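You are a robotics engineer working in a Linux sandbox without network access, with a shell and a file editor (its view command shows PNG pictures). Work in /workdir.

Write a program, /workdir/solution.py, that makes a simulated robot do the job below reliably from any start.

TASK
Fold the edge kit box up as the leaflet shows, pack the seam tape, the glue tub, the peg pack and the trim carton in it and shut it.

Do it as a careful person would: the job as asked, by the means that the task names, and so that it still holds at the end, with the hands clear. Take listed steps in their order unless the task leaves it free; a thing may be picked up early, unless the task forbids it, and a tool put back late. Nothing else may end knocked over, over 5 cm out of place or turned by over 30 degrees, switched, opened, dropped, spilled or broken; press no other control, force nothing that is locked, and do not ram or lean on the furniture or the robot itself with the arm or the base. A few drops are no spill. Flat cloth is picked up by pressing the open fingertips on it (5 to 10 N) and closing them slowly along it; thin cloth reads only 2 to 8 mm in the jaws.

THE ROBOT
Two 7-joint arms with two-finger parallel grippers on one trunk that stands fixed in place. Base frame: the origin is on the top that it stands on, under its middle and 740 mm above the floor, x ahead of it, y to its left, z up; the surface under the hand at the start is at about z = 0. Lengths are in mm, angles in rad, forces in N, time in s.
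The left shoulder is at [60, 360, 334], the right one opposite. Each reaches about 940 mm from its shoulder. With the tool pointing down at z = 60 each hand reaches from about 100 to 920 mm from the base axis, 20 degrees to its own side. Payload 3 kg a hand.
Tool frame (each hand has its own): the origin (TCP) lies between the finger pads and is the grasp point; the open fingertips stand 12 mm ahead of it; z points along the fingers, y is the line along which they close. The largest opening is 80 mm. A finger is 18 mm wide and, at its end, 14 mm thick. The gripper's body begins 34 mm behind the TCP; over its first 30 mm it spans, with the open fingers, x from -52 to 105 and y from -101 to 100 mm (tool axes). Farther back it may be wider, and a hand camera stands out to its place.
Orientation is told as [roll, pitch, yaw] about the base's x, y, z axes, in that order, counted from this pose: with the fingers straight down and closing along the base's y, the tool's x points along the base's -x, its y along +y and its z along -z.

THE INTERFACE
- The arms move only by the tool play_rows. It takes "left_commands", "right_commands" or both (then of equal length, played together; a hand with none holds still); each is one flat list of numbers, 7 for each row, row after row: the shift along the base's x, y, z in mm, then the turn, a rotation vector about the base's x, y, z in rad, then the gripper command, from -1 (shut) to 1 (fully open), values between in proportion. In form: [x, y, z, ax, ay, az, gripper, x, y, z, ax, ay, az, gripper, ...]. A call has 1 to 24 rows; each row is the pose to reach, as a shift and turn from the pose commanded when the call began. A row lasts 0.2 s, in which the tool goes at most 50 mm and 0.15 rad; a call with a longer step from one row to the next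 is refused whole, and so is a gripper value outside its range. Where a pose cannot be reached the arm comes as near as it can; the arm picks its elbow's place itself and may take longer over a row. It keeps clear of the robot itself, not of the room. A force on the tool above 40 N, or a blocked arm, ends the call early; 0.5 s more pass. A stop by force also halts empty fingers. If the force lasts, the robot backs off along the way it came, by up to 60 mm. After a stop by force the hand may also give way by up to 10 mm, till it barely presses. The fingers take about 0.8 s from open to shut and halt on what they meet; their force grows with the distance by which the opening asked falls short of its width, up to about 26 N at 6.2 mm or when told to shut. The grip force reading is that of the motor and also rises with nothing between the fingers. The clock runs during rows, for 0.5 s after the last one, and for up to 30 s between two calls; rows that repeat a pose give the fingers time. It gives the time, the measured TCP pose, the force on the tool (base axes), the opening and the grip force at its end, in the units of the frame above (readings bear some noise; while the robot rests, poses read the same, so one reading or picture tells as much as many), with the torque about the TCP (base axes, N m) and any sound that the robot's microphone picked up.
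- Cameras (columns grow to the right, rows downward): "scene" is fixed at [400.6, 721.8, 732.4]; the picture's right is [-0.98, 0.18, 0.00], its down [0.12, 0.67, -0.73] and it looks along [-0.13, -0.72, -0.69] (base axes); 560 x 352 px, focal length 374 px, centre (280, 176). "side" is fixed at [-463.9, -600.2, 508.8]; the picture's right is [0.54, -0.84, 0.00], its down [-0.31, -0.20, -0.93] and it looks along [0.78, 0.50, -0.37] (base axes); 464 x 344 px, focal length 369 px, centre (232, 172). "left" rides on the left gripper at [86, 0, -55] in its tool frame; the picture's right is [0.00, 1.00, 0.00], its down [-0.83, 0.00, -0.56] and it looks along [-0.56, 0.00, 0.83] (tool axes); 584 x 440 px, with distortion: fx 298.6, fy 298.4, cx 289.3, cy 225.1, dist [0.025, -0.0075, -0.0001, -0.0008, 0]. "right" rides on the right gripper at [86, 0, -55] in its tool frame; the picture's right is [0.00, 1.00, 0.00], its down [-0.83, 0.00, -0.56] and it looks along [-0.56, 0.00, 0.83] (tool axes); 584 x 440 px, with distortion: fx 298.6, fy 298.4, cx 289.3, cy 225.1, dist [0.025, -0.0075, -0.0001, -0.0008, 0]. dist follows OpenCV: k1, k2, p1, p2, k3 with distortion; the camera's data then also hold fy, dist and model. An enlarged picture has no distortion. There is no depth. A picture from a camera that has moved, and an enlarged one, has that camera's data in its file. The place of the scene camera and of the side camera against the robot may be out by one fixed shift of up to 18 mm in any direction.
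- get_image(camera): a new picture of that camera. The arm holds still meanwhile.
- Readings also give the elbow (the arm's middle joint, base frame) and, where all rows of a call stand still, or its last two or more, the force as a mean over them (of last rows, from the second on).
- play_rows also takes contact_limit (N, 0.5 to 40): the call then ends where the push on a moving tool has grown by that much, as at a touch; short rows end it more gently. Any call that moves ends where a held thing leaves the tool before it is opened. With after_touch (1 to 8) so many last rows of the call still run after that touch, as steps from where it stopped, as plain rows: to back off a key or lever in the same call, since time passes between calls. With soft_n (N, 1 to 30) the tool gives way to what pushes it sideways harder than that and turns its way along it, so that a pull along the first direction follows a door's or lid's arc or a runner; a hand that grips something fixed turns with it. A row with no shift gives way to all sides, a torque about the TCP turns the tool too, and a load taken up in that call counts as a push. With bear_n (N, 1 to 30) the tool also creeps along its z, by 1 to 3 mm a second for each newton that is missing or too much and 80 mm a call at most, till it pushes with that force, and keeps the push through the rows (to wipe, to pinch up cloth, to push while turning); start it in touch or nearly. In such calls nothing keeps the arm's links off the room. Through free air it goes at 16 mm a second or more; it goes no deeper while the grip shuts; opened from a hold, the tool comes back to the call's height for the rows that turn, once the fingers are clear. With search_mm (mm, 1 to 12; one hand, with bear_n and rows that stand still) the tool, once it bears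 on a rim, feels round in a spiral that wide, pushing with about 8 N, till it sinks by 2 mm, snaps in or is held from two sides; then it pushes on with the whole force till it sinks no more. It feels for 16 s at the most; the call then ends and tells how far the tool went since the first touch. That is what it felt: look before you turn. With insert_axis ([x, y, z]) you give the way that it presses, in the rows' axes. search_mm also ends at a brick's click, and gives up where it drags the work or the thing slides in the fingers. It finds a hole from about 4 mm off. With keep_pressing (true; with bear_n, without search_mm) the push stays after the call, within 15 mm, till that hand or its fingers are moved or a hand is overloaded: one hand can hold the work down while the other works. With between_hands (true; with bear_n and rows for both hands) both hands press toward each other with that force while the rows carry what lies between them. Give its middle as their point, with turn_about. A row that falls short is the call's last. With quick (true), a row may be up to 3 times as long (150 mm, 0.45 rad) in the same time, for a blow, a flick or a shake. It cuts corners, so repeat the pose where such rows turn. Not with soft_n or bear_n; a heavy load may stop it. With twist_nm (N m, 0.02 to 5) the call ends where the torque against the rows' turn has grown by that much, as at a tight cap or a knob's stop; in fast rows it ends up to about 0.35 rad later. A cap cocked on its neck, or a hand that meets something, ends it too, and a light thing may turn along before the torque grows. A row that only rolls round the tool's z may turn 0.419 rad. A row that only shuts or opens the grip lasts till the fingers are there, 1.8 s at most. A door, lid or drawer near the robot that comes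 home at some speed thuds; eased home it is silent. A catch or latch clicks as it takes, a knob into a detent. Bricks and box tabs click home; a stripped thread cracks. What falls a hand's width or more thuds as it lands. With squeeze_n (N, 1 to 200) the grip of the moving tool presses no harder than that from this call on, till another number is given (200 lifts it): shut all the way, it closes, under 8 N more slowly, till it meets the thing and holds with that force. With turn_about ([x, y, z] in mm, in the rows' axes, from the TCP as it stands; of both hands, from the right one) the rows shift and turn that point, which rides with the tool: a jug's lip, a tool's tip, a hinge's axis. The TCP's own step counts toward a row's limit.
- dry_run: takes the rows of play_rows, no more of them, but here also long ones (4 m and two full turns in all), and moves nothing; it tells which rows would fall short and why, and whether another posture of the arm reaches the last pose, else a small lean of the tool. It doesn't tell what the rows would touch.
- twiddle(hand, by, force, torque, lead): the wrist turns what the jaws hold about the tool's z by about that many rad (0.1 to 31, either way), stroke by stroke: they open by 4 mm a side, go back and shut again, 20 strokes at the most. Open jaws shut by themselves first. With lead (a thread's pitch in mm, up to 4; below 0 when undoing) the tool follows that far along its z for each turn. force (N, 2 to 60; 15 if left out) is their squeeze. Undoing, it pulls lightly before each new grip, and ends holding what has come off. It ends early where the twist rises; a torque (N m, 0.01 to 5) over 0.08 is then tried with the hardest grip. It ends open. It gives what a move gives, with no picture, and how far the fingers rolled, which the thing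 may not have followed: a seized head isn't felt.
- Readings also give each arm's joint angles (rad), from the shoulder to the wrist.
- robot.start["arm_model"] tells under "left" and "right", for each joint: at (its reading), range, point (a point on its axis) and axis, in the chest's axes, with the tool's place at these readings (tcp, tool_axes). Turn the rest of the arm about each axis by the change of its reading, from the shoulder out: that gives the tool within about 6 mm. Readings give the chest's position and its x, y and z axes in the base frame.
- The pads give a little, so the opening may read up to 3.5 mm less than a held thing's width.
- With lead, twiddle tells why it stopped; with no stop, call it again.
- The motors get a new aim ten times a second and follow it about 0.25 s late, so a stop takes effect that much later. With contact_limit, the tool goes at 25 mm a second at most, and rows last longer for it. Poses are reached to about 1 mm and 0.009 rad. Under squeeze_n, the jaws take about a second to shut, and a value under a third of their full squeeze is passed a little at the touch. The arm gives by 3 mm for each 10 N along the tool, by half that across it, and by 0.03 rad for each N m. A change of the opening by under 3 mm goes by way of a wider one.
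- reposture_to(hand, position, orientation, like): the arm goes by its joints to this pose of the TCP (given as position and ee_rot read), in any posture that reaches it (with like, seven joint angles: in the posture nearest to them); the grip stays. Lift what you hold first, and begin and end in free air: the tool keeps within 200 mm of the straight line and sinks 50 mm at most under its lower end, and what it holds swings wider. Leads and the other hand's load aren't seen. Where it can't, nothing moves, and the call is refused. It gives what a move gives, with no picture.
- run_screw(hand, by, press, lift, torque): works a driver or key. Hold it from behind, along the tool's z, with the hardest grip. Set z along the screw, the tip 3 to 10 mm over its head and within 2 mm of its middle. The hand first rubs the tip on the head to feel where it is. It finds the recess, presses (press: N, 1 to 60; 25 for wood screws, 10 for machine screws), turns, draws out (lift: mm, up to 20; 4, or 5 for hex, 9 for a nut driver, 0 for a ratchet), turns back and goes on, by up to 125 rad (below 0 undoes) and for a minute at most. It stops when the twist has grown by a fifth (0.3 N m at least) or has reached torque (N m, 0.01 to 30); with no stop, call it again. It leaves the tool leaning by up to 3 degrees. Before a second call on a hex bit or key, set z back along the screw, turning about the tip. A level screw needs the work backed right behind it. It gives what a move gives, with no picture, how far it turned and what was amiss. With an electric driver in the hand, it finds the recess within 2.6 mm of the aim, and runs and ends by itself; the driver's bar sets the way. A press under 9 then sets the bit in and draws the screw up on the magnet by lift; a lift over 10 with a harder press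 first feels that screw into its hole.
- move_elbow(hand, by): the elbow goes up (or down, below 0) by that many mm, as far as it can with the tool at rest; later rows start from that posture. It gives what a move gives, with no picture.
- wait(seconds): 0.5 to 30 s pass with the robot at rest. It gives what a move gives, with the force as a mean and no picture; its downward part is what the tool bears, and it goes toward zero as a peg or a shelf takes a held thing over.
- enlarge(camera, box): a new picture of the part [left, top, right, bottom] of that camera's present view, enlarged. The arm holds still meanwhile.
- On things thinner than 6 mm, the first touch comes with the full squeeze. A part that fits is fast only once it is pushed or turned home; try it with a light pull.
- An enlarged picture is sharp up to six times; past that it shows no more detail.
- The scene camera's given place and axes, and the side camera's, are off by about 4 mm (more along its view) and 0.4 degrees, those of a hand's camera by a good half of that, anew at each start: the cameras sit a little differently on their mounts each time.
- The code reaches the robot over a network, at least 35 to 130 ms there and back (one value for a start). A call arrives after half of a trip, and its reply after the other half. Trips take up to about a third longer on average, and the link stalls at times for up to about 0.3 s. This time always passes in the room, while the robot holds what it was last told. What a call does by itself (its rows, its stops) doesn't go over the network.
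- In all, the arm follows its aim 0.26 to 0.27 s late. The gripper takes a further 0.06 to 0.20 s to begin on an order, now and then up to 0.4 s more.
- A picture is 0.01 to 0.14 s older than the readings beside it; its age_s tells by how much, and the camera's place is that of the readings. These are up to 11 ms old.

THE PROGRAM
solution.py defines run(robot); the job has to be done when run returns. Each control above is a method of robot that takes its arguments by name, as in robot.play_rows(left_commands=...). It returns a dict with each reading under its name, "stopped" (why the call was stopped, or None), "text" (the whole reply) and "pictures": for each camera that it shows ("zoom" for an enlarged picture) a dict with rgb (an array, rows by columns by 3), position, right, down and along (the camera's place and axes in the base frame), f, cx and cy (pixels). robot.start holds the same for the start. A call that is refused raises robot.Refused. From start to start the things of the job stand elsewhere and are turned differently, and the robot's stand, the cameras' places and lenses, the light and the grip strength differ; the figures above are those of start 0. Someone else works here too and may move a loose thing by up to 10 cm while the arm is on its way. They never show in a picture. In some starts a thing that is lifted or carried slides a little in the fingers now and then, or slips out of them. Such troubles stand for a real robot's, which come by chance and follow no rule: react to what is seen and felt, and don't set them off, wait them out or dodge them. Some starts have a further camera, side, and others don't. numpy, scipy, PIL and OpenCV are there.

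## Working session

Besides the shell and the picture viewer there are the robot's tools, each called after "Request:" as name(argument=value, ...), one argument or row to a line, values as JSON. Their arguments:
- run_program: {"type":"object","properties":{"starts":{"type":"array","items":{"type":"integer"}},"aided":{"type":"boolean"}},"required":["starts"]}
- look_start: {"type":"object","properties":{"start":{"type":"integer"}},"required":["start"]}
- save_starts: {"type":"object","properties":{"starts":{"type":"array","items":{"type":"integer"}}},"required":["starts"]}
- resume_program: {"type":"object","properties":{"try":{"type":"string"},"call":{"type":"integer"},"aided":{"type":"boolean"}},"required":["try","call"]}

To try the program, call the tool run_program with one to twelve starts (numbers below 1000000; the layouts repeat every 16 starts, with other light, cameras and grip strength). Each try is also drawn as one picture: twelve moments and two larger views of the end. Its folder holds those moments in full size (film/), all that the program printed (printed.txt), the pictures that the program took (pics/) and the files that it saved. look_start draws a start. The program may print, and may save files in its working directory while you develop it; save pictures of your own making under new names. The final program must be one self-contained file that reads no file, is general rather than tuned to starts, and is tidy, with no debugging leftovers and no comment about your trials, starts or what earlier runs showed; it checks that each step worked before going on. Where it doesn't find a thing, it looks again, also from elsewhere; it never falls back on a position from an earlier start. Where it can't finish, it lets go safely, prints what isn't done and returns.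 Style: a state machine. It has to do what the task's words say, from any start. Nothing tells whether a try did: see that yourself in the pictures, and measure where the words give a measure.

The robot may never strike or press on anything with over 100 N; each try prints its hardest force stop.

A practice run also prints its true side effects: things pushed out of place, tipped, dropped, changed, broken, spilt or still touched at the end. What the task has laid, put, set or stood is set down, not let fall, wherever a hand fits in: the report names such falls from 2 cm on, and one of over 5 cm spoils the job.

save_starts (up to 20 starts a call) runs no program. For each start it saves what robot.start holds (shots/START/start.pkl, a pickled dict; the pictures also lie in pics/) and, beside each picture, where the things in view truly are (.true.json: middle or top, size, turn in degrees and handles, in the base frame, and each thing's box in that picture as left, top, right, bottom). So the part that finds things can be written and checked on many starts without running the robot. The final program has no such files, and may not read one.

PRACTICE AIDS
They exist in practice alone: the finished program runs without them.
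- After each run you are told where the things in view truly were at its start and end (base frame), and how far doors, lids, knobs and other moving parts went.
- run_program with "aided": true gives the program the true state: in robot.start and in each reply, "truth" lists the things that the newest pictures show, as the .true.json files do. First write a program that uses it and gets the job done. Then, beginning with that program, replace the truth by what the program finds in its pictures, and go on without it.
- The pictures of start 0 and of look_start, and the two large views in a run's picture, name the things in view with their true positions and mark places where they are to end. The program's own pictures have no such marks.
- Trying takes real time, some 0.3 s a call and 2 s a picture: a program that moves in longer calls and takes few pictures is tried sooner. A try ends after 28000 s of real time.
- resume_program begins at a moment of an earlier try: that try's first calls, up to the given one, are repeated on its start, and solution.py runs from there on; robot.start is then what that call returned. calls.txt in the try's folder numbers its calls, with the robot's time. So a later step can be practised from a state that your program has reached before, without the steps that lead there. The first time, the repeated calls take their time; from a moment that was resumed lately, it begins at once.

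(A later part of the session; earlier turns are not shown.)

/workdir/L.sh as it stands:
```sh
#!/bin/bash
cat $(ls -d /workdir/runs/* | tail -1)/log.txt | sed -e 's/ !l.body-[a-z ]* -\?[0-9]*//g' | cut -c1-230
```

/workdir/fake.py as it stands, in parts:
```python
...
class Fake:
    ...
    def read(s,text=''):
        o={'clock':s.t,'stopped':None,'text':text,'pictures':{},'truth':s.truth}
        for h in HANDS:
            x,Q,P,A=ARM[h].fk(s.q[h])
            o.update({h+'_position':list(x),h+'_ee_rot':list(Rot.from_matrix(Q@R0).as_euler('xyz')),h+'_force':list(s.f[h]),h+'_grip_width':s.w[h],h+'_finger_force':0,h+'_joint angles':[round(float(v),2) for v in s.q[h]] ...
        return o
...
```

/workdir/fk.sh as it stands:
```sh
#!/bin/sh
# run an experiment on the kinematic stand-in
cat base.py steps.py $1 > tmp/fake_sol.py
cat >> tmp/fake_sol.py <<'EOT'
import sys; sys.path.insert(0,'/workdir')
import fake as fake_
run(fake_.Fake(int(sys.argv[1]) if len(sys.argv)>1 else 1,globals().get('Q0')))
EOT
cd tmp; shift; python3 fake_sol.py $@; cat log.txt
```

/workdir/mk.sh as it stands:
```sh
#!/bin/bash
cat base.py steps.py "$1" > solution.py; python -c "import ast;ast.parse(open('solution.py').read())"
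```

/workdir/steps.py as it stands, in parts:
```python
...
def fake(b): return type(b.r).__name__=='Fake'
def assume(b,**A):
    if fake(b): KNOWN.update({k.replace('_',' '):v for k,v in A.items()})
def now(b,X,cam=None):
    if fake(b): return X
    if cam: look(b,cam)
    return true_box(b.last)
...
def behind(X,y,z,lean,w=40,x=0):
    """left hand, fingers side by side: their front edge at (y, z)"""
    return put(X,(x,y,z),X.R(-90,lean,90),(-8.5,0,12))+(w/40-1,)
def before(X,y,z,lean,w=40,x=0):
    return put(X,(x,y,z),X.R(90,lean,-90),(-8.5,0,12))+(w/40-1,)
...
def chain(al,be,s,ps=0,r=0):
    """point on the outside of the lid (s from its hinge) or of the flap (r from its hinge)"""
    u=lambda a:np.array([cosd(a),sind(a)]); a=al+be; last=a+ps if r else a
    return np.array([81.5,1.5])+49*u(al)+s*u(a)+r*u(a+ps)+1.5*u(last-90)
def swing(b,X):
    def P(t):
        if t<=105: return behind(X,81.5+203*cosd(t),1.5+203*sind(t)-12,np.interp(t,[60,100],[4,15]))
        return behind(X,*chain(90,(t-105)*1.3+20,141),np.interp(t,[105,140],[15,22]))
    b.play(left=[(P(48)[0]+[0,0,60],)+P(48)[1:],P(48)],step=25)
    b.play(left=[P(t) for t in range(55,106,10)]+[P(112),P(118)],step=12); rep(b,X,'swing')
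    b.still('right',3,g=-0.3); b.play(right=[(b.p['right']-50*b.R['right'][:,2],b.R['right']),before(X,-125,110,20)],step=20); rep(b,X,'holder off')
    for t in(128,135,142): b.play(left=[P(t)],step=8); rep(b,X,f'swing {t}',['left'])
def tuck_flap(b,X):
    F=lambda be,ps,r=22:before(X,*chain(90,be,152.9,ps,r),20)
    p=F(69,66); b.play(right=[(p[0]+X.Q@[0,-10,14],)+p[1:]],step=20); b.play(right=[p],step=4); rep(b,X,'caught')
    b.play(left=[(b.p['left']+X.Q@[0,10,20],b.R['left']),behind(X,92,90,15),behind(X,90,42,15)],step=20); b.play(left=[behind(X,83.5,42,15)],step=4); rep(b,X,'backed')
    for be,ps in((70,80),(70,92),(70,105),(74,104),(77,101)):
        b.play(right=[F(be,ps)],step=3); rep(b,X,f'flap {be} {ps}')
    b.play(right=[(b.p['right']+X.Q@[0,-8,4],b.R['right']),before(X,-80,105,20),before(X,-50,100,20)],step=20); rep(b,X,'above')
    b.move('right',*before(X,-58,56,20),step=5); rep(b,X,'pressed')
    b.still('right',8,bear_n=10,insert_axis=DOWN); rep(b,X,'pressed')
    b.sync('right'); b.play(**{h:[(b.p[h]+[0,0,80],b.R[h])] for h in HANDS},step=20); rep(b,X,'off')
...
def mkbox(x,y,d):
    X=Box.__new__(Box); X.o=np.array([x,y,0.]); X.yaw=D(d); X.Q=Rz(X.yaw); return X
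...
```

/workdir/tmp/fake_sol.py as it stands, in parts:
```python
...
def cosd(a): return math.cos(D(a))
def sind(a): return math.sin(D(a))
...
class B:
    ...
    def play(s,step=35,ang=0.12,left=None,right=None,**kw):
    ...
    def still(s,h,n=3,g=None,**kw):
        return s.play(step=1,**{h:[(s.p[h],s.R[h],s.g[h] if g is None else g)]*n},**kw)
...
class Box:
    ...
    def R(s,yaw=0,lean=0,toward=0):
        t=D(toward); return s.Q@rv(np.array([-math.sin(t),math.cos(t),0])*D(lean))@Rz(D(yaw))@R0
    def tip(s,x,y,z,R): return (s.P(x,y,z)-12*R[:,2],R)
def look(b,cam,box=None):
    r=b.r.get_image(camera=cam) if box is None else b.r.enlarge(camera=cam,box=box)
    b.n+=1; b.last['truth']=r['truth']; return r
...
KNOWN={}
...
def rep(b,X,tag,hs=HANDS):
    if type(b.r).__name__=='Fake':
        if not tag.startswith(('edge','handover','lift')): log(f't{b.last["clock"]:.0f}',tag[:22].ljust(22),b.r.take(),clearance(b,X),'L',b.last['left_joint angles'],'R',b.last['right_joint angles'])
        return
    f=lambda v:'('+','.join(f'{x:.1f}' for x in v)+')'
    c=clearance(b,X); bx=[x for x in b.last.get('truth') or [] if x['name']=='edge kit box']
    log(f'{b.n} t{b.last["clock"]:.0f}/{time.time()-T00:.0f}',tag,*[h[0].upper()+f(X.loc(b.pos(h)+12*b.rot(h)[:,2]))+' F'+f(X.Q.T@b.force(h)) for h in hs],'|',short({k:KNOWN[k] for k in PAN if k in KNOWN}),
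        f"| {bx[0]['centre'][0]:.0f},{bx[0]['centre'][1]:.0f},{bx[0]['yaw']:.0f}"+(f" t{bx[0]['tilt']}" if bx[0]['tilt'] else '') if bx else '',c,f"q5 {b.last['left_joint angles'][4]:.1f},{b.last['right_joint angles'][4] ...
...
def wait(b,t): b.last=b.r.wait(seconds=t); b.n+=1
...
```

```bash
cd /workdir && ./L.sh
```

```text
   posture left [0.632, -0.667, 0.023, 2.887, 0.016, 0.916, 0.541] 1.6 [-0.5 -0.2 -0.2]
   posture right [0.674, -0.665, -0.026, 2.885, -0.023, 0.922, -2.025] 1.1 [ 0.  -0.6 -0.1]
3 t386/137 home L(-13.1,358.9,248.0) F(-0.2,0.2,-0.7) R(22.2,20.2,247.9) F(-0.8,-0.5,-0.1) | RS=90 LS=89 LBE=91 RFE=90 FW=89 WT=90 IW=89 LF=61 | 285,-196,-6  q5 0.0,-0.0 el 879
8 t395/145 hold R(44.3,165.0,3.8) F(-2.5,-5.4,21.0) | RS=90 LS=89 RBE=92 LBE=91 RFE=90 FW=89 WT=90 IW=89 LF=61 | 285,-196,-6  q5 -0.0,-0.7 el 499
14 t403/154 edge [ 40.6 -35.1   0.2] L(-133.0,221.5,0.5) F(-5.3,0.8,0.9) | RS=90 LS=89 RBE=92 LBE=91 RFE=90 FW=89 WT=90 IW=89 LF=61 | 285,-196,-6  q5 -0.5,-0.7 el 416
16 t406/159 handover [39.8 33.7  0.6] L(-132.0,219.9,2.7) F(-8.9,-0.8,0.2) | RS=90 LS=89 RBE=92 LBE=91 RFE=90 FW=89 WT=90 IW=89 LLW=2 LF=61 | 285,-195,-6  q5 -0.4,-0.7 el 414
17 t408/161 lift 14 [37.8 32.7  4.1] L(-130.0,220.9,6.4) F(-12.5,1.1,-1.1) | RS=90 LS=89 RBE=92 LBE=91 RFE=90 FW=89 WT=90 IW=89 LLW=7 LF=61 | 286,-194,-7  q5 -0.4,-0.7 el 421
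18 t410/164 lift 35 [33.3 32.5 17.7] L(-125.5,221.0,20.0) F(-11.3,1.6,-0.9) | RS=90 LS=89 RBE=92 LBE=91 RFE=90 FW=89 WT=90 IW=89 LLW=27 LF=61 | 286,-194,-7  q5 -0.4,-0.7 el 439
20 t419/175 over L(-58.9,218.1,15.1) F(-1.8,0.3,2.8) R(47.4,166.2,3.7) F(4.3,-2.3,25.4) | RS=90 LS=89 RBE=92 LBE=91 RFE=90 FW=89 WT=90 IW=89 LLW=154 LF=61 | 286,-194,-7  q5 -0.8,-0.7 el 396
   resync left [ 4.2 -2.1  2. ]
21 t422/179 let go L(-100.0,218.3,30.3) F(-0.0,0.1,0.0) | RS=90 LS=89 RBE=92 LBE=91 RFE=90 FW=89 WT=90 IW=89 LLW=90 LF=61 | 286,-194,-7  q5 -0.4,-0.7 el 446
   resync right [ -3.   -1.4 -10.7]
   posture left [0.656, -0.661, -0.007, 2.883, -0.005, 0.922, -1.023] 1.4 [0.1 0.  0.1]
   posture right [0.646, -0.663, 0.005, 2.887, 0.005, 0.916, -0.82] 1.1 [ 0.1  0.4 -0.3]
25 t431/186 home L(-12.6,366.4,248.2) F(-0.1,-0.7,-0.3) R(22.3,28.7,247.7) F(-0.4,-0.2,-0.5) | RS=90 LS=89 RBE=92 LBE=91 RFE=90 FW=89 WT=90 IW=89 LLW=90 LF=61 | 284,-196,-7  q5 -0.0,0.0 el 876
28 t438/194 pinch 2.7 L(-15.1,366.2,248.2) F(-0.0,0.0,0.1) R(86.6,-45.7,24.0) F(-0.1,0.2,0.2) | RS=90 LS=89 RBE=92 LBE=91 RFE=90 FW=89 WT=90 IW=89 LLW=90 LF=61 | 284,-196,-7  q5 -0.0,1.6 el 752
29 t442/202 carried L(133.1,241.0,248.2) F(0.4,-0.0,-0.2) R(86.7,-44.8,24.8) F(0.5,1.0,0.3) | RS=90 LS=89 RBE=92 LBE=91 RFE=90 FW=89 WT=90 IW=89 LLW=90 LF=61 | 325,-104,32  q5 -0.0,1.0 el 707
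   posture left [0.656, -0.663, -0.009, 2.883, -0.002, 0.922, -1.932] 1.3 [0.  0.  0.1]
   posture right [0.646, -0.663, 0.005, 2.885, 0.005, 0.92, -0.7] 1.2 [-0.1  0.2 -0.1]
34 t452/209 home L(132.9,241.2,248.2) F(0.1,0.2,-0.4) R(-47.1,-47.0,247.9) F(-0.3,-0.4,0.3) | RS=90 LS=89 RBE=92 LBE=91 RFE=90 FW=89 WT=90 IW=89 LLW=90 LF=61 | 325,-104,32  q5 -0.0,0.0 el 880
39 t461/219 hold R(-46.0,163.5,4.3) F(-5.2,-2.4,21.3) | RS=90 LS=89 RBE=92 LBE=91 RFE=90 FW=89 WT=90 IW=90 LLW=90 LF=61 | 325,-104,32  q5 -0.0,0.3 el 493
45 t469/228 edge [41.9 34.8  1. ] L(134.2,221.2,1.1) F(6.6,0.9,1.4) | RS=90 LS=89 RBE=92 LBE=91 RFE=90 FW=89 WT=90 IW=90 LLW=90 LF=61 | 325,-104,32  q5 -0.0,0.3 el 433
47 t473/232 handover [ 41.4 -34.5   0.4] L(133.4,219.2,2.3) F(9.5,0.2,0.2) | RS=90 LS=89 RBE=92 LBE=91 RFE=90 FW=89 WT=90 IW=90 RLW=4 LLW=90 LF=61 | 325,-103,32  q5 -0.1,0.3 el 429
48 t474/234 lift 14 [ 40.8 -34.2   5.8] L(132.6,219.6,7.7) F(11.5,0.3,-2.4) | RS=90 LS=89 RBE=92 LBE=91 RFE=90 FW=89 WT=90 IW=90 RLW=12 LLW=90 LF=61 | 325,-103,32  q5 -0.1,0.3 el 436
49 t477/237 lift 35 [ 34.7 -33.7  19.8] L(126.9,219.9,21.7) F(10.4,1.6,-0.5) | RS=90 LS=89 RBE=92 LBE=91 RFE=90 FW=89 WT=90 IW=90 RLW=33 LLW=90 LF=61 | 325,-103,32  q5 -0.1,0.3 el 444
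51 t486/250 over L(62.2,219.4,13.5) F(3.6,-1.1,1.7) R(-46.0,163.9,4.3) F(-6.4,-2.1,25.6) | RS=90 LS=89 RBE=92 LBE=91 RFE=90 FW=89 WT=90 IW=90 RLW=155 LLW=90 LF=61 | 325,-103,32  q5 0.4,0.3 el 505
   resync left [-2.2 -1.9  0. ]
52 t488/253 let go L(103.1,219.6,28.2) F(0.1,-0.9,0.2) | RS=90 LS=89 RBE=92 LBE=91 RFE=90 FW=89 WT=90 IW=90 RLW=91 LLW=90 LF=61 | 325,-103,32  q5 0.0,0.3 el 457
   resync right [-0.3 -0.6 -8.9]
   posture left [0.642, -0.665, 0.009, 2.887, 0.003, 0.918, -0.367] 1.6 [ 0.4  0.2 -0.1]
   posture right [0.668, -0.66, -0.019, 2.882, -0.016, 0.925, -1.463] 1.0 [0.2 0.3 0.1]
56 t498/260 home L(132.4,240.8,248.1) F(0.6,0.4,0.9) R(-47.0,-48.0,248.1) F(0.0,-1.1,0.0) | RS=90 LS=89 RBE=92 LBE=91 RFE=90 FW=89 WT=90 IW=90 RLW=91 LLW=90 LF=61 | 325,-103,32  q5 0.0,-0.0 el 875
60 t505/271 pinch 2.7 L(132.9,239.3,248.2) F(-0.1,0.2,-0.1) R(85.3,-45.1,23.7) F(-2.1,1.2,4.1) | RS=90 LS=89 RBE=92 LBE=91 RFE=90 LFE=90 FW=89 WT=90 IW=90 RLW=91 LLW=90 LF=61 | 324,-104,32  !r.body-front wall 2 !r.body-wall top 2 
61 t509/278 carried L(-7.2,240.2,248.2) F(-0.2,1.0,-0.4) R(86.8,-45.2,24.9) F(1.1,0.5,0.4) | RS=90 LS=89 RBE=92 LBE=91 RFE=90 LFE=90 FW=89 WT=90 IW=90 RLW=91 LLW=90 LF=61 | 305,-70,-3  q5 0.0,1.8 el 723
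65 t518/295 flap touched L(-0.3,309.1,3.0) F(0.4,1.1,0.5) | RS=90 LS=89 RBE=92 LBE=91 RFE=90 LFE=90 FW=89 WT=90 IW=90 RLW=91 LLW=90 LF=70 | 305,-71,-3  q5 1.7,1.8 el 392
66 t521/300 raise 15 L(-0.2,294.0,56.3) F(0.4,0.1,0.1) R(86.4,-45.3,24.7) F(0.0,-0.9,-0.4) | RS=90 LS=89 RBE=92 LBE=91 RFE=90 LFE=90 FW=89 WT=90 IW=90 LID=6 RLW=91 LLW=90 LF=72 | 305,-71,-3  q5 1.4,1.8 el 450
67 t524/307 raise 40 L(0.0,244.8,133.4) F(-1.0,1.1,0.7) R(86.4,-45.3,24.7) F(0.1,-1.1,-1.5) | RS=90 LS=89 RBE=92 LBE=91 RFE=90 LFE=90 FW=89 WT=90 IW=90 LID=25 RLW=91 LLW=90 LF=78 | 305,-71,-3  q5 1.1,1.8 el 533
68 t527/314 raise 80 L(-0.1,125.2,190.7) F(0.3,0.2,0.4) R(86.3,-45.2,24.6) F(0.2,-0.1,-0.3) | RS=90 LS=89 RBE=92 LBE=91 RFE=90 LFE=90 FW=89 WT=90 IW=90 LID=25 RLW=91 LLW=90 LF=78 | 305,-71,-3  q5 1.1,1.8 el 552
70 t536/327 let go L(0.0,254.4,121.8) F(0.5,-0.2,-0.5) | RS=90 LS=89 RBE=92 LBE=91 RFE=90 LFE=90 FW=89 WT=90 IW=90 LID=12 RLW=91 LLW=90 LF=61 | 305,-71,-3  q5 1.1,1.8 el 519
74 t542/341 carried L(-30.3,201.6,257.6) F(1.0,-0.2,-0.3) R(86.5,-44.3,24.2) F(-0.3,0.9,0.8) | RS=90 LS=89 RBE=92 LBE=90 RFE=90 LFE=90 FW=89 WT=90 IW=90 LID=12 RLW=91 LLW=90 LF=61 | 320,29,-20  q5 0.7,2.2 el 514
```

View /workdir/runs/050_start1/film.png

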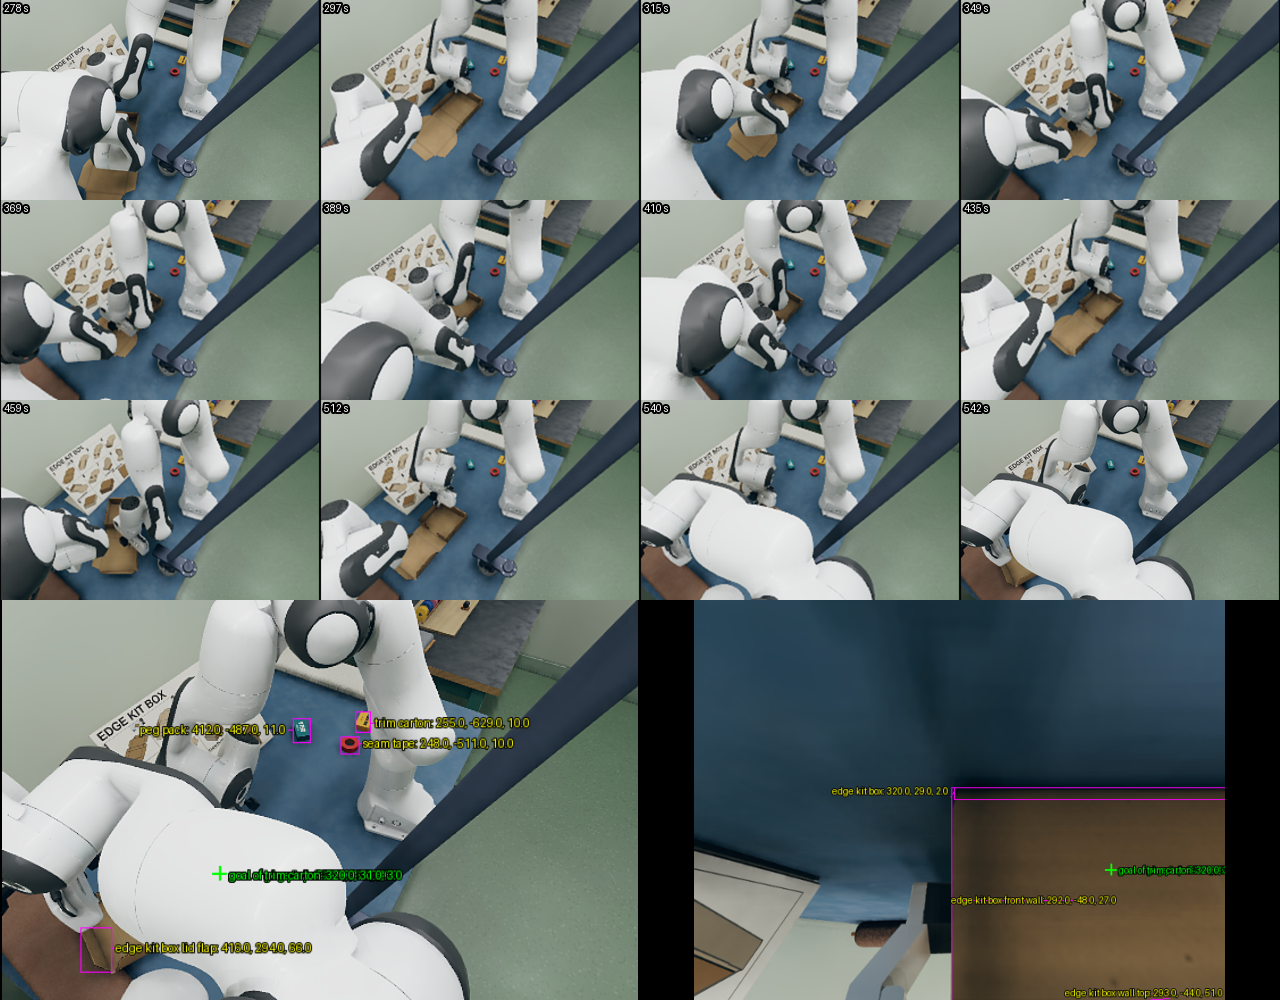

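```bash
cd /workdir && ls runs/050_start1 runs/050_start1/film runs/050_start1/pics | head -70; tail -22 runs/050_start1/calls.txt; grep -rl "back wall" runs/050_start1 | head
```

```text
runs/050_start1:
calls.txt
film
film.png
log.txt
pics
printed.txt
solution.py

runs/050_start1/film:
00_278s.png
01_297s.png
02_315s.png
03_349s.png
04_369s.png
05_389s.png
06_410s.png
07_435s.png
08_459s.png
09_512s.png
10_540s.png
11_542s.png

runs/050_start1/pics:
221_left.json
221_left.png
245_right.json
245_right.png
255_left.json
255_left.png
279_right.json
279_right.png
280_left.json
280_left.png
286_left.json
286_left.png
298_left.json
298_left.png
226 490.9 s play_rows
227 495.0 s play_rows
228 496.6 s reposture_to
229 497.6 s reposture_to
230 497.8 s get_image
231 497.9 s get_image
232 502.2 s play_rows
233 504.8 s play_rows
234 509.1 s play_rows
235 511.7 s play_rows
236 511.9 s get_image
237 516.8 s play_rows
238 518.4 s play_rows
239 521.1 s play_rows
240 523.8 s play_rows
241 527.2 s play_rows
242 531.8 s wait
243 535.5 s play_rows
244 537.3 s play_rows
245 539.6 s play_rows
246 542.2 s play_rows
247 542.4 s get_image
runs/050_start1/solution.py
```

```bash
cd /workdir && python3 -c "
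from PIL import Image
a=[Image.open('runs/050_start1/pics/298_left.png'),Image.open('runs/050_start1/pics/286_left.png')]
o=Image.new('RGB',(1168,440))
for i,x in enumerate(a): o.paste(x,(584*i,0))
o.save('tmp/v.png')"
```

```text
(no output)
```

View /workdir/tmp/v.png

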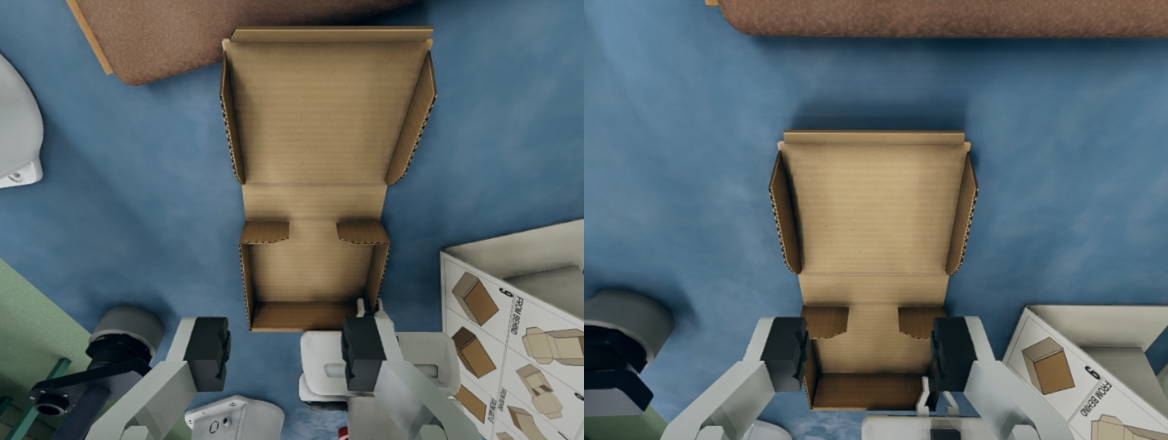

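```bash
cd /workdir
python3 - <<'E'
s=open('steps.py').read()
i=s.index("def swing(b,X):"); j=s.index("def tuck_flap")
s=s[:i]+'''def lift_lid(b,X):
    h='left'
    def P(al,be,tilt,g=-1,off=0):
        y,z=chain(al,be,105)+(32+off)*np.array([-sind(al+be),cosd(al+be)])
        return (X.P(81.5,y,z),X.R(-90,tilt,-90),g)
    b.play(left=[P(0,0,0,-0.2,55),P(0,0,0,-0.2)],step=25)
    b.play(left=[P(0,0,0)]*4,squeeze_n=200); rep(b,X,f'wing pinch {b.last["left_grip_width"]}')
    b.play(left=[P(1,6,6),P(4,14,15),P(12,20,25)],step=6); rep(b,X,'lifted')
    b.play(left=[P(22,22,32),P(32,22,37),P(42,22,42)],step=8); rep(b,X,'lifted'); wait(b,3)
    b.play(left=[P(33,18,34),P(24,14,27)],step=8); rep(b,X,'eased')
    b.play(left=[P(24,14,27,-0.2)]*3); b.play(left=[P(24,14,20,-0.2,60)],step=20); rep(b,X,'free')
def corner(X,al,be,s,lean):
    return behind(X,*chain(al,be,s),lean)
def swing(b,X,s=100):
    y,z=chain(22,13,153)
    b.play(left=[behind(X,y+25,z+70,20),behind(X,y+20,z-22,25)],step=25)
    low=lambda al,be:behind(X,*(chain(al,be,153)-14*np.array([cosd(65),sind(65)])),25)
    b.play(left=[low(22,13),low(30,18),low(40,22)],step=10); rep(b,X,'raise 62')
    b.play(left=[corner(X,55,22,138,25),corner(X,70,22,130,25),corner(X,85,22,118,25),corner(X,90,25,110,25)],step=12); rep(b,X,'raise 115')
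    b.play(left=[corner(X,90,36,s,28)],step=8); rep(b,X,'swing 36')
    b.still('right',3,g=-0.3); b.play(right=[(b.p['right']-50*b.R['right'][:,2],b.R['right']),before(X,-125,110,25)],step=20); look(b,'right'); rep(b,X,'holder off')
    for t in(48,58,68): b.play(left=[corner(X,90,t,s,28)],step=8); rep(b,X,f'swing {t}',['left'])
    look(b,'right'); look(b,'left'); look(b,'scene')
'''+s[j:]
open('steps.py','w').write(s)
E
cat > e.py <<'E'
Q0={'left':[0.65,-0.66,0.0,2.88,0.0,0.92,-0.36],'right':[0.78,0.42,-0.24,2.41,1.13,0.66,-2.6]}
@safe
def run(b):
    X=mkbox(324,-104,32); assume(b,left_side=90,right_side=90,front_wall=90,wall_top=90,inner_wall=90,left_front_ear=90,right_front_ear=90,left_back_ear=90,right_back_ear=90,lid_flap=60,left_lid_wing=90,right_lid_wing=90)
    X=now(b,X,'left')
    RH=lambda X:X.R(90,28,-90)
    lift_lid(b,X); assume(b,back_wall=22,lid=13)
    X=mkbox(320,30,-20); b.play(left=[(X.P(0,200,270),X.R(-90))],right=[X.tip(86.5,-45,24.5,RH(X))],step=12,ang=0.04); X=now(b,X,'left'); rep(b,X,'carried')
    if fake(b): KNOWN.clear()
    swing(b,X)
    if fake(b): tuck_flap(b,X)
E
./fk.sh e.py | cut -c1-220 | tail -24; ./mk.sh e.py
```

```text
t6 wing pinch 0.0         gap 188 l67/bulge  L [0.8, 0.21, -0.02, 2.96, -0.14, -0.03, -0.09] R [0.78, 0.42, -0.24, 2.41, 1.13, 0.66, -2.6]
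t18 eased                  gap -76 l7/bulge  L [0.82, 0.11, 0.05, 2.57, -0.09, 0.94, -0.08] R [0.78, 0.42, -0.24, 2.41, 1.13, 0.66, -2.6]
t22 free                   gap 18 l7/bulge  L [0.82, 0.01, 0.06, 2.53, -0.06, 0.96, -0.1] R [0.78, 0.42, -0.24, 2.41, 1.13, 0.66, -2.6]
t28 carried                gap 26 l7/bulge  L [0.72, -0.54, -0.32, 2.75, -0.21, 0.92, -1.35] R [0.95, 0.41, -0.1, 2.42, 2.19, 0.25, -2.52]
t35 raise 62               gap 197 hand/bulge  L [1.1, -0.3, -0.87, 2.83, 0.38, 0.58, -1.99] R [0.95, 0.41, -0.1, 2.42, 2.19, 0.25, -2.52]
t39 raise 115              gap 58 hand/l6  L [1.46, -0.17, -0.73, 2.78, 0.76, 0.43, -1.88] R [0.95, 0.41, -0.1, 2.42, 2.19, 0.25, -2.52]
t40 swing 36               gap 58 hand/l6  L [1.55, -0.06, -0.78, 2.74, 1.06, 0.46, -2.12] R [0.95, 0.41, -0.1, 2.42, 2.19, 0.25, -2.52]
t45 holder off             gap 59 hand/l6  L [1.55, -0.06, -0.78, 2.74, 1.06, 0.46, -2.12] R [1.02, -0.05, 0.04, 2.81, 2.15, 0.08, -2.29]
t46 swing 48               gap 44 bulge/bulge  L [1.59, 0.03, -0.76, 2.7, 1.21, 0.48, -2.2] R [1.02, -0.05, 0.04, 2.81, 2.15, 0.08, -2.29]
t47 swing 58               gap 31 bulge/bulge  L [1.6, 0.11, -0.73, 2.66, 1.33, 0.51, -2.27] R [1.02, -0.05, 0.04, 2.81, 2.15, 0.08, -2.29]
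t49 swing 68               gap 24 bulge/bulge  L [1.6, 0.18, -0.71, 2.63, 1.43, 0.53, -2.34] R [1.02, -0.05, 0.04, 2.81, 2.15, 0.08, -2.29]
t52 caught                 gap -22 l6/bulge  L [1.6, 0.18, -0.71, 2.63, 1.43, 0.53, -2.34] R [1.07, 0.12, 0.06, 2.69, 1.84, 0.02, -1.92]
t56 backed                 gap -14 l6/bulge  L [1.49, 0.31, -0.7, 2.66, 1.35, 0.44, -2.39] R [1.07, 0.12, 0.06, 2.69, 1.84, 0.02, -1.92]
t57 flap 70 80             gap 1 bulge/bulge  L [1.49, 0.31, -0.7, 2.66, 1.35, 0.44, -2.39] R [1.08, 0.15, 0.05, 2.66, 1.9, 0.03, -1.99]
t58 flap 70 92             gap -3 bulge/bulge  L [1.49, 0.31, -0.7, 2.66, 1.35, 0.44, -2.39] R [1.08, 0.16, 0.05, 2.64, 1.91, 0.03, -2.0]
t59 flap 70 105            gap -7 bulge/bulge  L [1.49, 0.31, -0.7, 2.66, 1.35, 0.44, -2.39] R [1.08, 0.18, 0.05, 2.63, 1.9, 0.02, -1.99]
t61 flap 74 104            gap -12 bulge/bulge  L [1.49, 0.31, -0.7, 2.66, 1.35, 0.44, -2.39] R [1.11, 0.21, 0.01, 2.6, 2.02, 0.04, -2.12]
t62 flap 77 101            gap -14 bulge/bulge  L [1.49, 0.31, -0.7, 2.66, 1.35, 0.44, -2.39] R [1.13, 0.24, -0.02, 2.58, 2.1, 0.05, -2.2]
t64 above                  gap -1 bulge/bulge  L [1.49, 0.31, -0.7, 2.66, 1.35, 0.44, -2.39] R [1.06, 0.12, 0.09, 2.67, 1.57, 0.01, -1.64]
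t67 pressed                gap -25 bulge/bulge  L [1.49, 0.31, -0.7, 2.66, 1.35, 0.44, -2.39] R [1.14, 0.28, -0.03, 2.54, 2.11, 0.05, -2.21]
t69 pressed                gap -25 bulge/bulge  L [1.49, 0.31, -0.7, 2.66, 1.35, 0.44, -2.39] R [1.14, 0.28, -0.03, 2.54, 2.11, 0.05, -2.21]
t71 off                    gap -15 bulge/bulge  L [1.51, -0.12, -0.87, 2.82, 0.46, 0.36, -1.7] R [1.01, -0.05, 0.1, 2.82, 1.04, 0.05, -1.14]
```

```bash
cd /workdir && python3 - <<'E'
s=open('steps.py').read()
s=s.replace("chain(al,be,105)+(32+off)","chain(al,be,118)+(30+off)")
s=s.replace("P(0,0,0)]*4,squeeze_n=200)","P(0,0,0)]*5,squeeze_n=14)")
s=s.replace("[P(1,6,6),P(4,14,15),P(12,20,25)]","[P(1,6,3),P(4,14,7),P(12,20,10)]").replace("[P(22,22,32),P(32,22,37),P(42,22,42)]","[P(20,22,12),P(28,22,14),P(37,22,15)]")
s=s.replace("[P(33,18,34),P(24,14,27)]","[P(28,18,12),P(20,14,8)]").replace("[P(24,14,27,-0.2)]*3","[P(20,14,8,-0.2)]*3").replace("[P(24,14,20,-0.2,60)]","[P(20,14,8,-0.2,60)]")
s=s.replace("y,z=chain(22,13,153)","y,z=chain(18,13,153)").replace("low(22,13)","low(18,13)")
s=s.replace("corner(X,90,36,s,28)","corner(X,90,36,s,20)").replace("corner(X,90,t,s,28)","corner(X,90,t,s,15)")
s=s.replace("before(X,-125,110,25)","before(X,-125,110,15)")
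open('steps.py','w').write(s)
E
./fk.sh e.py | cut -c1-220 | tail -24; ./mk.sh e.py
```

```text
t6 wing pinch 0.0         gap 195 l67/bulge  L [0.32, 0.26, 0.19, 2.87, -1.23, 0.05, 0.72] R [0.78, 0.42, -0.24, 2.41, 1.13, 0.66, -2.6]
t18 eased                  gap 43 l7/bulge  L [-0.04, -0.12, 0.93, 2.86, 0.16, 0.5, -0.28] R [0.78, 0.42, -0.24, 2.41, 1.13, 0.66, -2.6]
t22 free                   gap 92 l7/bulge  L [0.02, -0.24, 0.89, 2.74, 0.25, 0.71, -0.34] R [0.78, 0.42, -0.24, 2.41, 1.13, 0.66, -2.6]
t28 carried                gap 96 l7/bulge  L [0.12, -0.53, 0.3, 2.75, 0.19, 0.92, -1.66] R [0.95, 0.41, -0.1, 2.42, 2.19, 0.25, -2.52]
t35 raise 62               gap 183 bulge/fore  L [0.24, -0.19, 0.05, 2.8, 0.73, 0.7, -2.23] R [0.95, 0.41, -0.1, 2.42, 2.19, 0.25, -2.52]
t39 raise 115              gap 58 hand/l6  L [0.47, -0.13, 0.28, 2.76, 0.97, 0.53, -2.02] R [0.95, 0.41, -0.1, 2.42, 2.19, 0.25, -2.52]
t41 swing 36               gap 48 hand/l6  L [0.49, -0.06, 0.33, 2.74, 0.88, 0.43, -1.9] R [0.95, 0.41, -0.1, 2.42, 2.19, 0.25, -2.52]
t45 holder off             gap 25 bulge/bulge  L [0.49, -0.06, 0.33, 2.74, 0.88, 0.43, -1.9] R [0.96, -0.1, 0.14, 2.96, 1.09, 0.05, -1.2]
t46 swing 48               gap 48 bulge/bulge  L [0.51, 0.0, 0.37, 2.73, 0.7, 0.35, -1.69] R [0.96, -0.1, 0.14, 2.96, 1.09, 0.05, -1.2]
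t48 swing 58               gap 36 bulge/bulge  L [0.52, 0.07, 0.39, 2.71, 0.71, 0.3, -1.69] R [0.96, -0.1, 0.14, 2.96, 1.09, 0.05, -1.2]
t49 swing 68               gap 28 bulge/bulge  L [0.53, 0.13, 0.4, 2.69, 0.74, 0.25, -1.7] R [0.96, -0.1, 0.14, 2.96, 1.09, 0.05, -1.2]
t53 caught                 gap -53 bulge/bulge  L [0.53, 0.13, 0.4, 2.69, 0.74, 0.25, -1.7] R [1.03, 0.12, 0.1, 2.68, 1.84, 0.02, -1.93]
t57 backed                 gap -44 bulge/bulge  L [0.4, 0.24, 0.35, 2.71, 1.0, 0.19, -2.18] R [1.03, 0.12, 0.1, 2.68, 1.84, 0.02, -1.93]
t58 flap 70 80             gap 7 bulge/bulge  L [0.4, 0.24, 0.35, 2.71, 1.0, 0.19, -2.18] R [1.04, 0.15, 0.09, 2.65, 1.91, 0.02, -2.0]
t59 flap 70 92             gap 3 bulge/bulge  L [0.4, 0.24, 0.35, 2.71, 1.0, 0.19, -2.18] R [1.04, 0.16, 0.08, 2.64, 1.92, 0.02, -2.01]
t60 flap 70 105            gap -2 bulge/bulge  L [0.4, 0.24, 0.35, 2.71, 1.0, 0.19, -2.18] R [1.04, 0.18, 0.09, 2.62, 1.91, 0.02, -2.0]
t61 flap 74 104            gap -7 bulge/bulge  L [0.4, 0.24, 0.35, 2.71, 1.0, 0.19, -2.18] R [1.07, 0.21, 0.04, 2.6, 2.03, 0.03, -2.13]
t62 flap 77 101            gap -8 bulge/bulge  L [0.4, 0.24, 0.35, 2.71, 1.0, 0.19, -2.18] R [1.1, 0.24, 0.01, 2.58, 2.11, 0.04, -2.22]
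t65 above                  gap 6 bulge/bulge  L [0.4, 0.24, 0.35, 2.71, 1.0, 0.19, -2.18] R [1.02, 0.12, 0.13, 2.67, 1.57, 0.01, -1.64]
t67 pressed                gap -21 bulge/bulge  L [0.4, 0.24, 0.35, 2.71, 1.0, 0.19, -2.18] R [1.11, 0.28, -0.0, 2.54, 2.12, 0.04, -2.22]
t69 pressed                gap -21 bulge/bulge  L [0.4, 0.24, 0.35, 2.71, 1.0, 0.19, -2.18] R [1.11, 0.28, -0.0, 2.54, 2.12, 0.04, -2.22]
t71 off                    gap -14 bulge/bulge  L [0.42, -0.08, 0.27, 2.8, 0.7, 0.42, -1.87] R [0.97, -0.05, 0.14, 2.82, 1.05, 0.05, -1.15]
```

Request:
resume_program(
  try="050_start1",
  call=233,
  aided=true,
)

```text
start 1: the program ran to its end; ended at 562 s after 26 calls; force stops 1, the hardest at 40 N; side effects: none; picture: runs/051_start1/film.png
truly, at the start (base frame, mm): edge kit box middle [246.0, -175.0, 2.0], turned 19.0 degrees; seam tape middle [248.0, -511.0, 10.0], turned 173.0 degrees; edge kit box inside top [245.0, -173.0, 3.0], turned 19.0 degrees; glue tub middle [141.0, -576.0, 12.0], turned -8.0 degrees; peg pack middle [412.0, -487.0, 11.0], turned 135.0 degrees; trim carton middle [255.0, -629.0, 10.0], turned 100.0 degrees; box leaflet middle [570.0, -217.0, 133.0], turned -91.0 degrees; edge kit box right back ear middle [316.0, -39.0, 2.0], turned to 0.0 degrees (shut 90.0, open 0.0); edge kit box inner wall middle [299.0, -328.0, 2.0], turned to 0.0 degrees (shut 90.0, open 0.0); edge kit box right side middle [351.0, -138.0, 2.0], turned to 0.0 degrees (shut 90.0, open 0.0); edge kit box wall top middle [290.0, -302.0, 2.0], turned to -0.0 degrees (shut 90.0, open 0.0); edge kit box right front ear middle [386.0, -240.0, 2.0], turned to -0.0 degrees (shut 90.0, open 0.0); edge kit box right lid wing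 middle [272.0, 57.0, 2.0], turned to 0.0 degrees (shut 90.0, open 0.0); edge kit box front wall middle [280.0, -275.0, 2.0], turned to -0.0 degrees (shut 90.0, open 0.0); edge kit box left front ear middle [176.0, -313.0, 2.0], turned to -0.0 degrees (shut 90.0, open 0.0); edge kit box back wall middle [211.0, -75.0, 2.0], turned to -0.0 degrees (shut 90.0, open 0.0)
truly, at the end (base frame, mm): edge kit box middle [321.0, 24.0, 2.0], turned -20.0 degrees; seam tape middle [248.0, -511.0, 10.0], turned 173.0 degrees; edge kit box inside top [321.0, 25.0, 3.0], turned -20.0 degrees; glue tub middle [141.0, -576.0, 12.0], turned -8.0 degrees; peg pack middle [412.0, -487.0, 11.0], turned 135.0 degrees; trim carton middle [255.0, -629.0, 10.0], turned 100.0 degrees; edge kit box wall top middle [294.0, -50.0, 51.0], turned to 88.6 degrees (shut 90.0, open 0.0); edge kit box front wall middle [293.0, -53.0, 26.0], turned to 89.4 degrees (shut 90.0, open 0.0); edge kit box inner wall middle [295.0, -46.0, 27.0], turned to 90.5 degrees (shut 90.0, open 0.0); edge kit box left side middle [239.0, 53.0, 26.0], turned to 89.1 degrees (shut 90.0, open 0.0); edge kit box right side middle [401.0, -5.0, 26.0], turned to 91.2 degrees (shut 90.0, open 0.0); edge kit box left back ear middle [292.0, 118.0, 26.0], turned to 89.6 degrees (shut 90.0, open 0.0); edge kit box right back ear middle [402.0, 76.0, 25.0], turned to 92.2 degrees (shut 90.0, open 0.0); edge kit box left front ear middle [240.0, -30.0, 26.0], turned to 89.6 degrees (shut 90.0, open 0.0); edge kit box right front ear middle [347.0, -69.0, 25.0], turned to 89.6 degrees (shut 90.0, open 0.0); edge kit box back wall middle [357.0, 123.0, 8.0], turned to 14.9 degrees (shut 90.0, open 0.0)
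truly, parts that move: edge kit box right back ear turns from 90 (shut) to 0 (open) degrees: 0 at the start, 0 to 92.5 on the way, 92.2 at the end; edge kit box inner wall turns from 90 (shut) to 0 (open) degrees: 0 at the start, 0 to 90.5 on the way, 90.5 at the end; edge kit box right side turns from 90 (shut) to 0 (open) degrees: 0 at the start, 0 to 91.6 on the way, 91.2 at the end; edge kit box wall top turns from 90 (shut) to 0 (open) degrees: -0 at the start, -0 to 89.8 on the way, 88.6 at the end; edge kit box right front ear turns from 90 (shut) to 0 (open) degrees: -0 at the start, -0 to 89.6 on the way, 89.6 at the end; edge kit box right lid wing turns from 90 (shut) to 0 (open) degrees: 0 at the start, 0 to 155.2 on the way, 89.8 at the end; edge kit box front wall turns from 90 (shut) to 0 (open) degrees: -0 at the start, -0 to 89.4 on the way, 89.4 at the end; edge kit box left front ear turns from 90 (shut) to 0 (open) degrees: -0 at the start, -0 to 89.6 on the way, 89.6 at the end
```

```bash
cd /workdir && ./L.sh | sed -e 's/RS=.. LS=.. //; s/RFE=.. //; s/LFE=.. //; s/FW=.. WT=.. IW=.. //'; ls runs/051*/pics
```

```text
3 t514/165 wing pinch 3.1 L(81.4,248.5,18.7) F(0.3,-0.1,0.1) R(86.2,-45.2,23.7) F(-1.2,0.3,4.1) | RBE=92 LBE=91 RLW=90 LLW=90 LF=61 | 324,-104,32  !r.cam-right front ear 2 q5 1.7,1.1 el 486
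4 t517/174 lifted L(80.9,217.8,86.7) F(1.6,5.9,1.5) R(86.5,-47.2,23.7) F(-0.9,-3.8,2.3) | RBE=92 LBE=91 BW=17 LID=12 RLW=90 LLW=90 LF=61 | 325,-106,32  q5 1.1,1.1 el 511
5 t520/181 lifted L(81.1,160.9,136.2) F(-0.3,4.3,3.1) R(86.5,-47.2,23.6) F(-0.6,-3.3,3.0) | RBE=92 LBE=91 BW=41 LID=15 RLW=90 LLW=90 LF=61 | 325,-106,32  q5 0.9,1.1 el 485
7 t527/193 eased L(81.8,210.7,95.9) F(1.1,0.5,1.7) R(86.3,-45.2,23.5) F(1.1,-0.1,1.3) | RBE=92 LBE=91 BW=21 LID=12 RLW=90 LLW=90 LF=61 | 324,-104,32  !r.cam-right front ear 2 q5 1.1,1.1 el 518
9 t531/202 free L(82.2,176.7,145.8) F(0.3,0.8,0.2) R(86.3,-45.2,23.5) F(-0.5,1.5,5.4) | RBE=92 LBE=91 BW=12 LID=3 RLW=90 LLW=90 LF=61 | 324,-104,32  !r.cam-right front ear 2 q5 1.0,1.1 el 523
12 t538/215 carried L(-0.1,198.3,258.3) F(-0.0,0.3,0.0) R(86.2,-45.1,25.6) F(0.7,-0.5,-0.9) | RBE=92 LBE=91 BW=12 LID=3 RLW=90 LLW=90 LF=61 | 321,30,-20  !r.cam-right front ear 2 q5 0.6,2.2 el 
   NOTE ['stopped in row 3 (left hand): the force on the tool passed its limit at 40 N (the readings are from after the stop); the commanded pose is now the measured one']
14 t542/222 raise 62 L(1.5,285.0,81.2) F(0.1,2.3,3.6) R(89.1,-50.8,25.7) F(0.1,-1.1,-1.0) | RBE=92 LBE=91 BW=12 LID=-5 RLW=90 LLW=90 LF=58 | 320,22,-19 t3  q5 0.6,2.1 el 589
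16 t549/235 raise 115 L(-0.1,43.8,146.3) F(-0.0,0.1,0.4) R(89.2,-50.3,25.6) F(0.7,-0.1,-0.2) | RBE=92 LBE=90 BW=15 LID=-3 RLW=90 LLW=90 LF=58 | 321,23,-20 t2  q5 1.2,2.1 el 510
17 t551/238 swing 36 L(-1.1,30.9,128.6) F(0.3,-0.4,-0.7) R(89.2,-50.3,25.6) F(-0.0,-0.2,-1.1) | RBE=92 LBE=90 BW=15 LID=-3 RLW=90 LLW=90 LF=58 | 321,23,-20 t2  q5 1.0,2.1 el 505
   resync right [ 1.8 -5.1  1.1]
20 t556/245 holder off L(-1.2,31.0,128.6) F(-0.1,0.1,0.2) R(-0.8,-132.8,106.5) F(0.7,-0.2,-0.6) | RBE=92 LBE=90 BW=15 LID=-2 RLW=90 LLW=90 LF=58 | 321,24,-20  q5 1.0,2.3 el 615
21 t558/247 swing 48 L(-1.2,15.0,116.3) F(-0.4,-0.4,0.1) | RBE=92 LBE=90 BW=15 LID=-2 RLW=90 LLW=90 LF=58 | 321,24,-20  q5 0.7,2.3 el 621
22 t560/248 swing 58 L(0.5,5.0,102.2) F(-0.2,0.2,-0.4) | RBE=92 LBE=90 BW=15 LID=-2 RLW=90 LLW=90 LF=58 | 321,24,-20  q5 0.5,2.3 el 623
23 t561/249 swing 68 L(0.2,-3.5,86.3) F(0.5,-0.2,-0.1) | RBE=92 LBE=90 BW=15 LID=-2 RLW=90 LLW=90 LF=58 | 321,24,-20  q5 0.4,2.3 el 617
285_left.json
285_left.png
297_left.json
297_left.png
306_right.json
306_right.png
310_right.json
310_right.png
311_left.json
311_left.png
312_scene.json
312_scene.png
```

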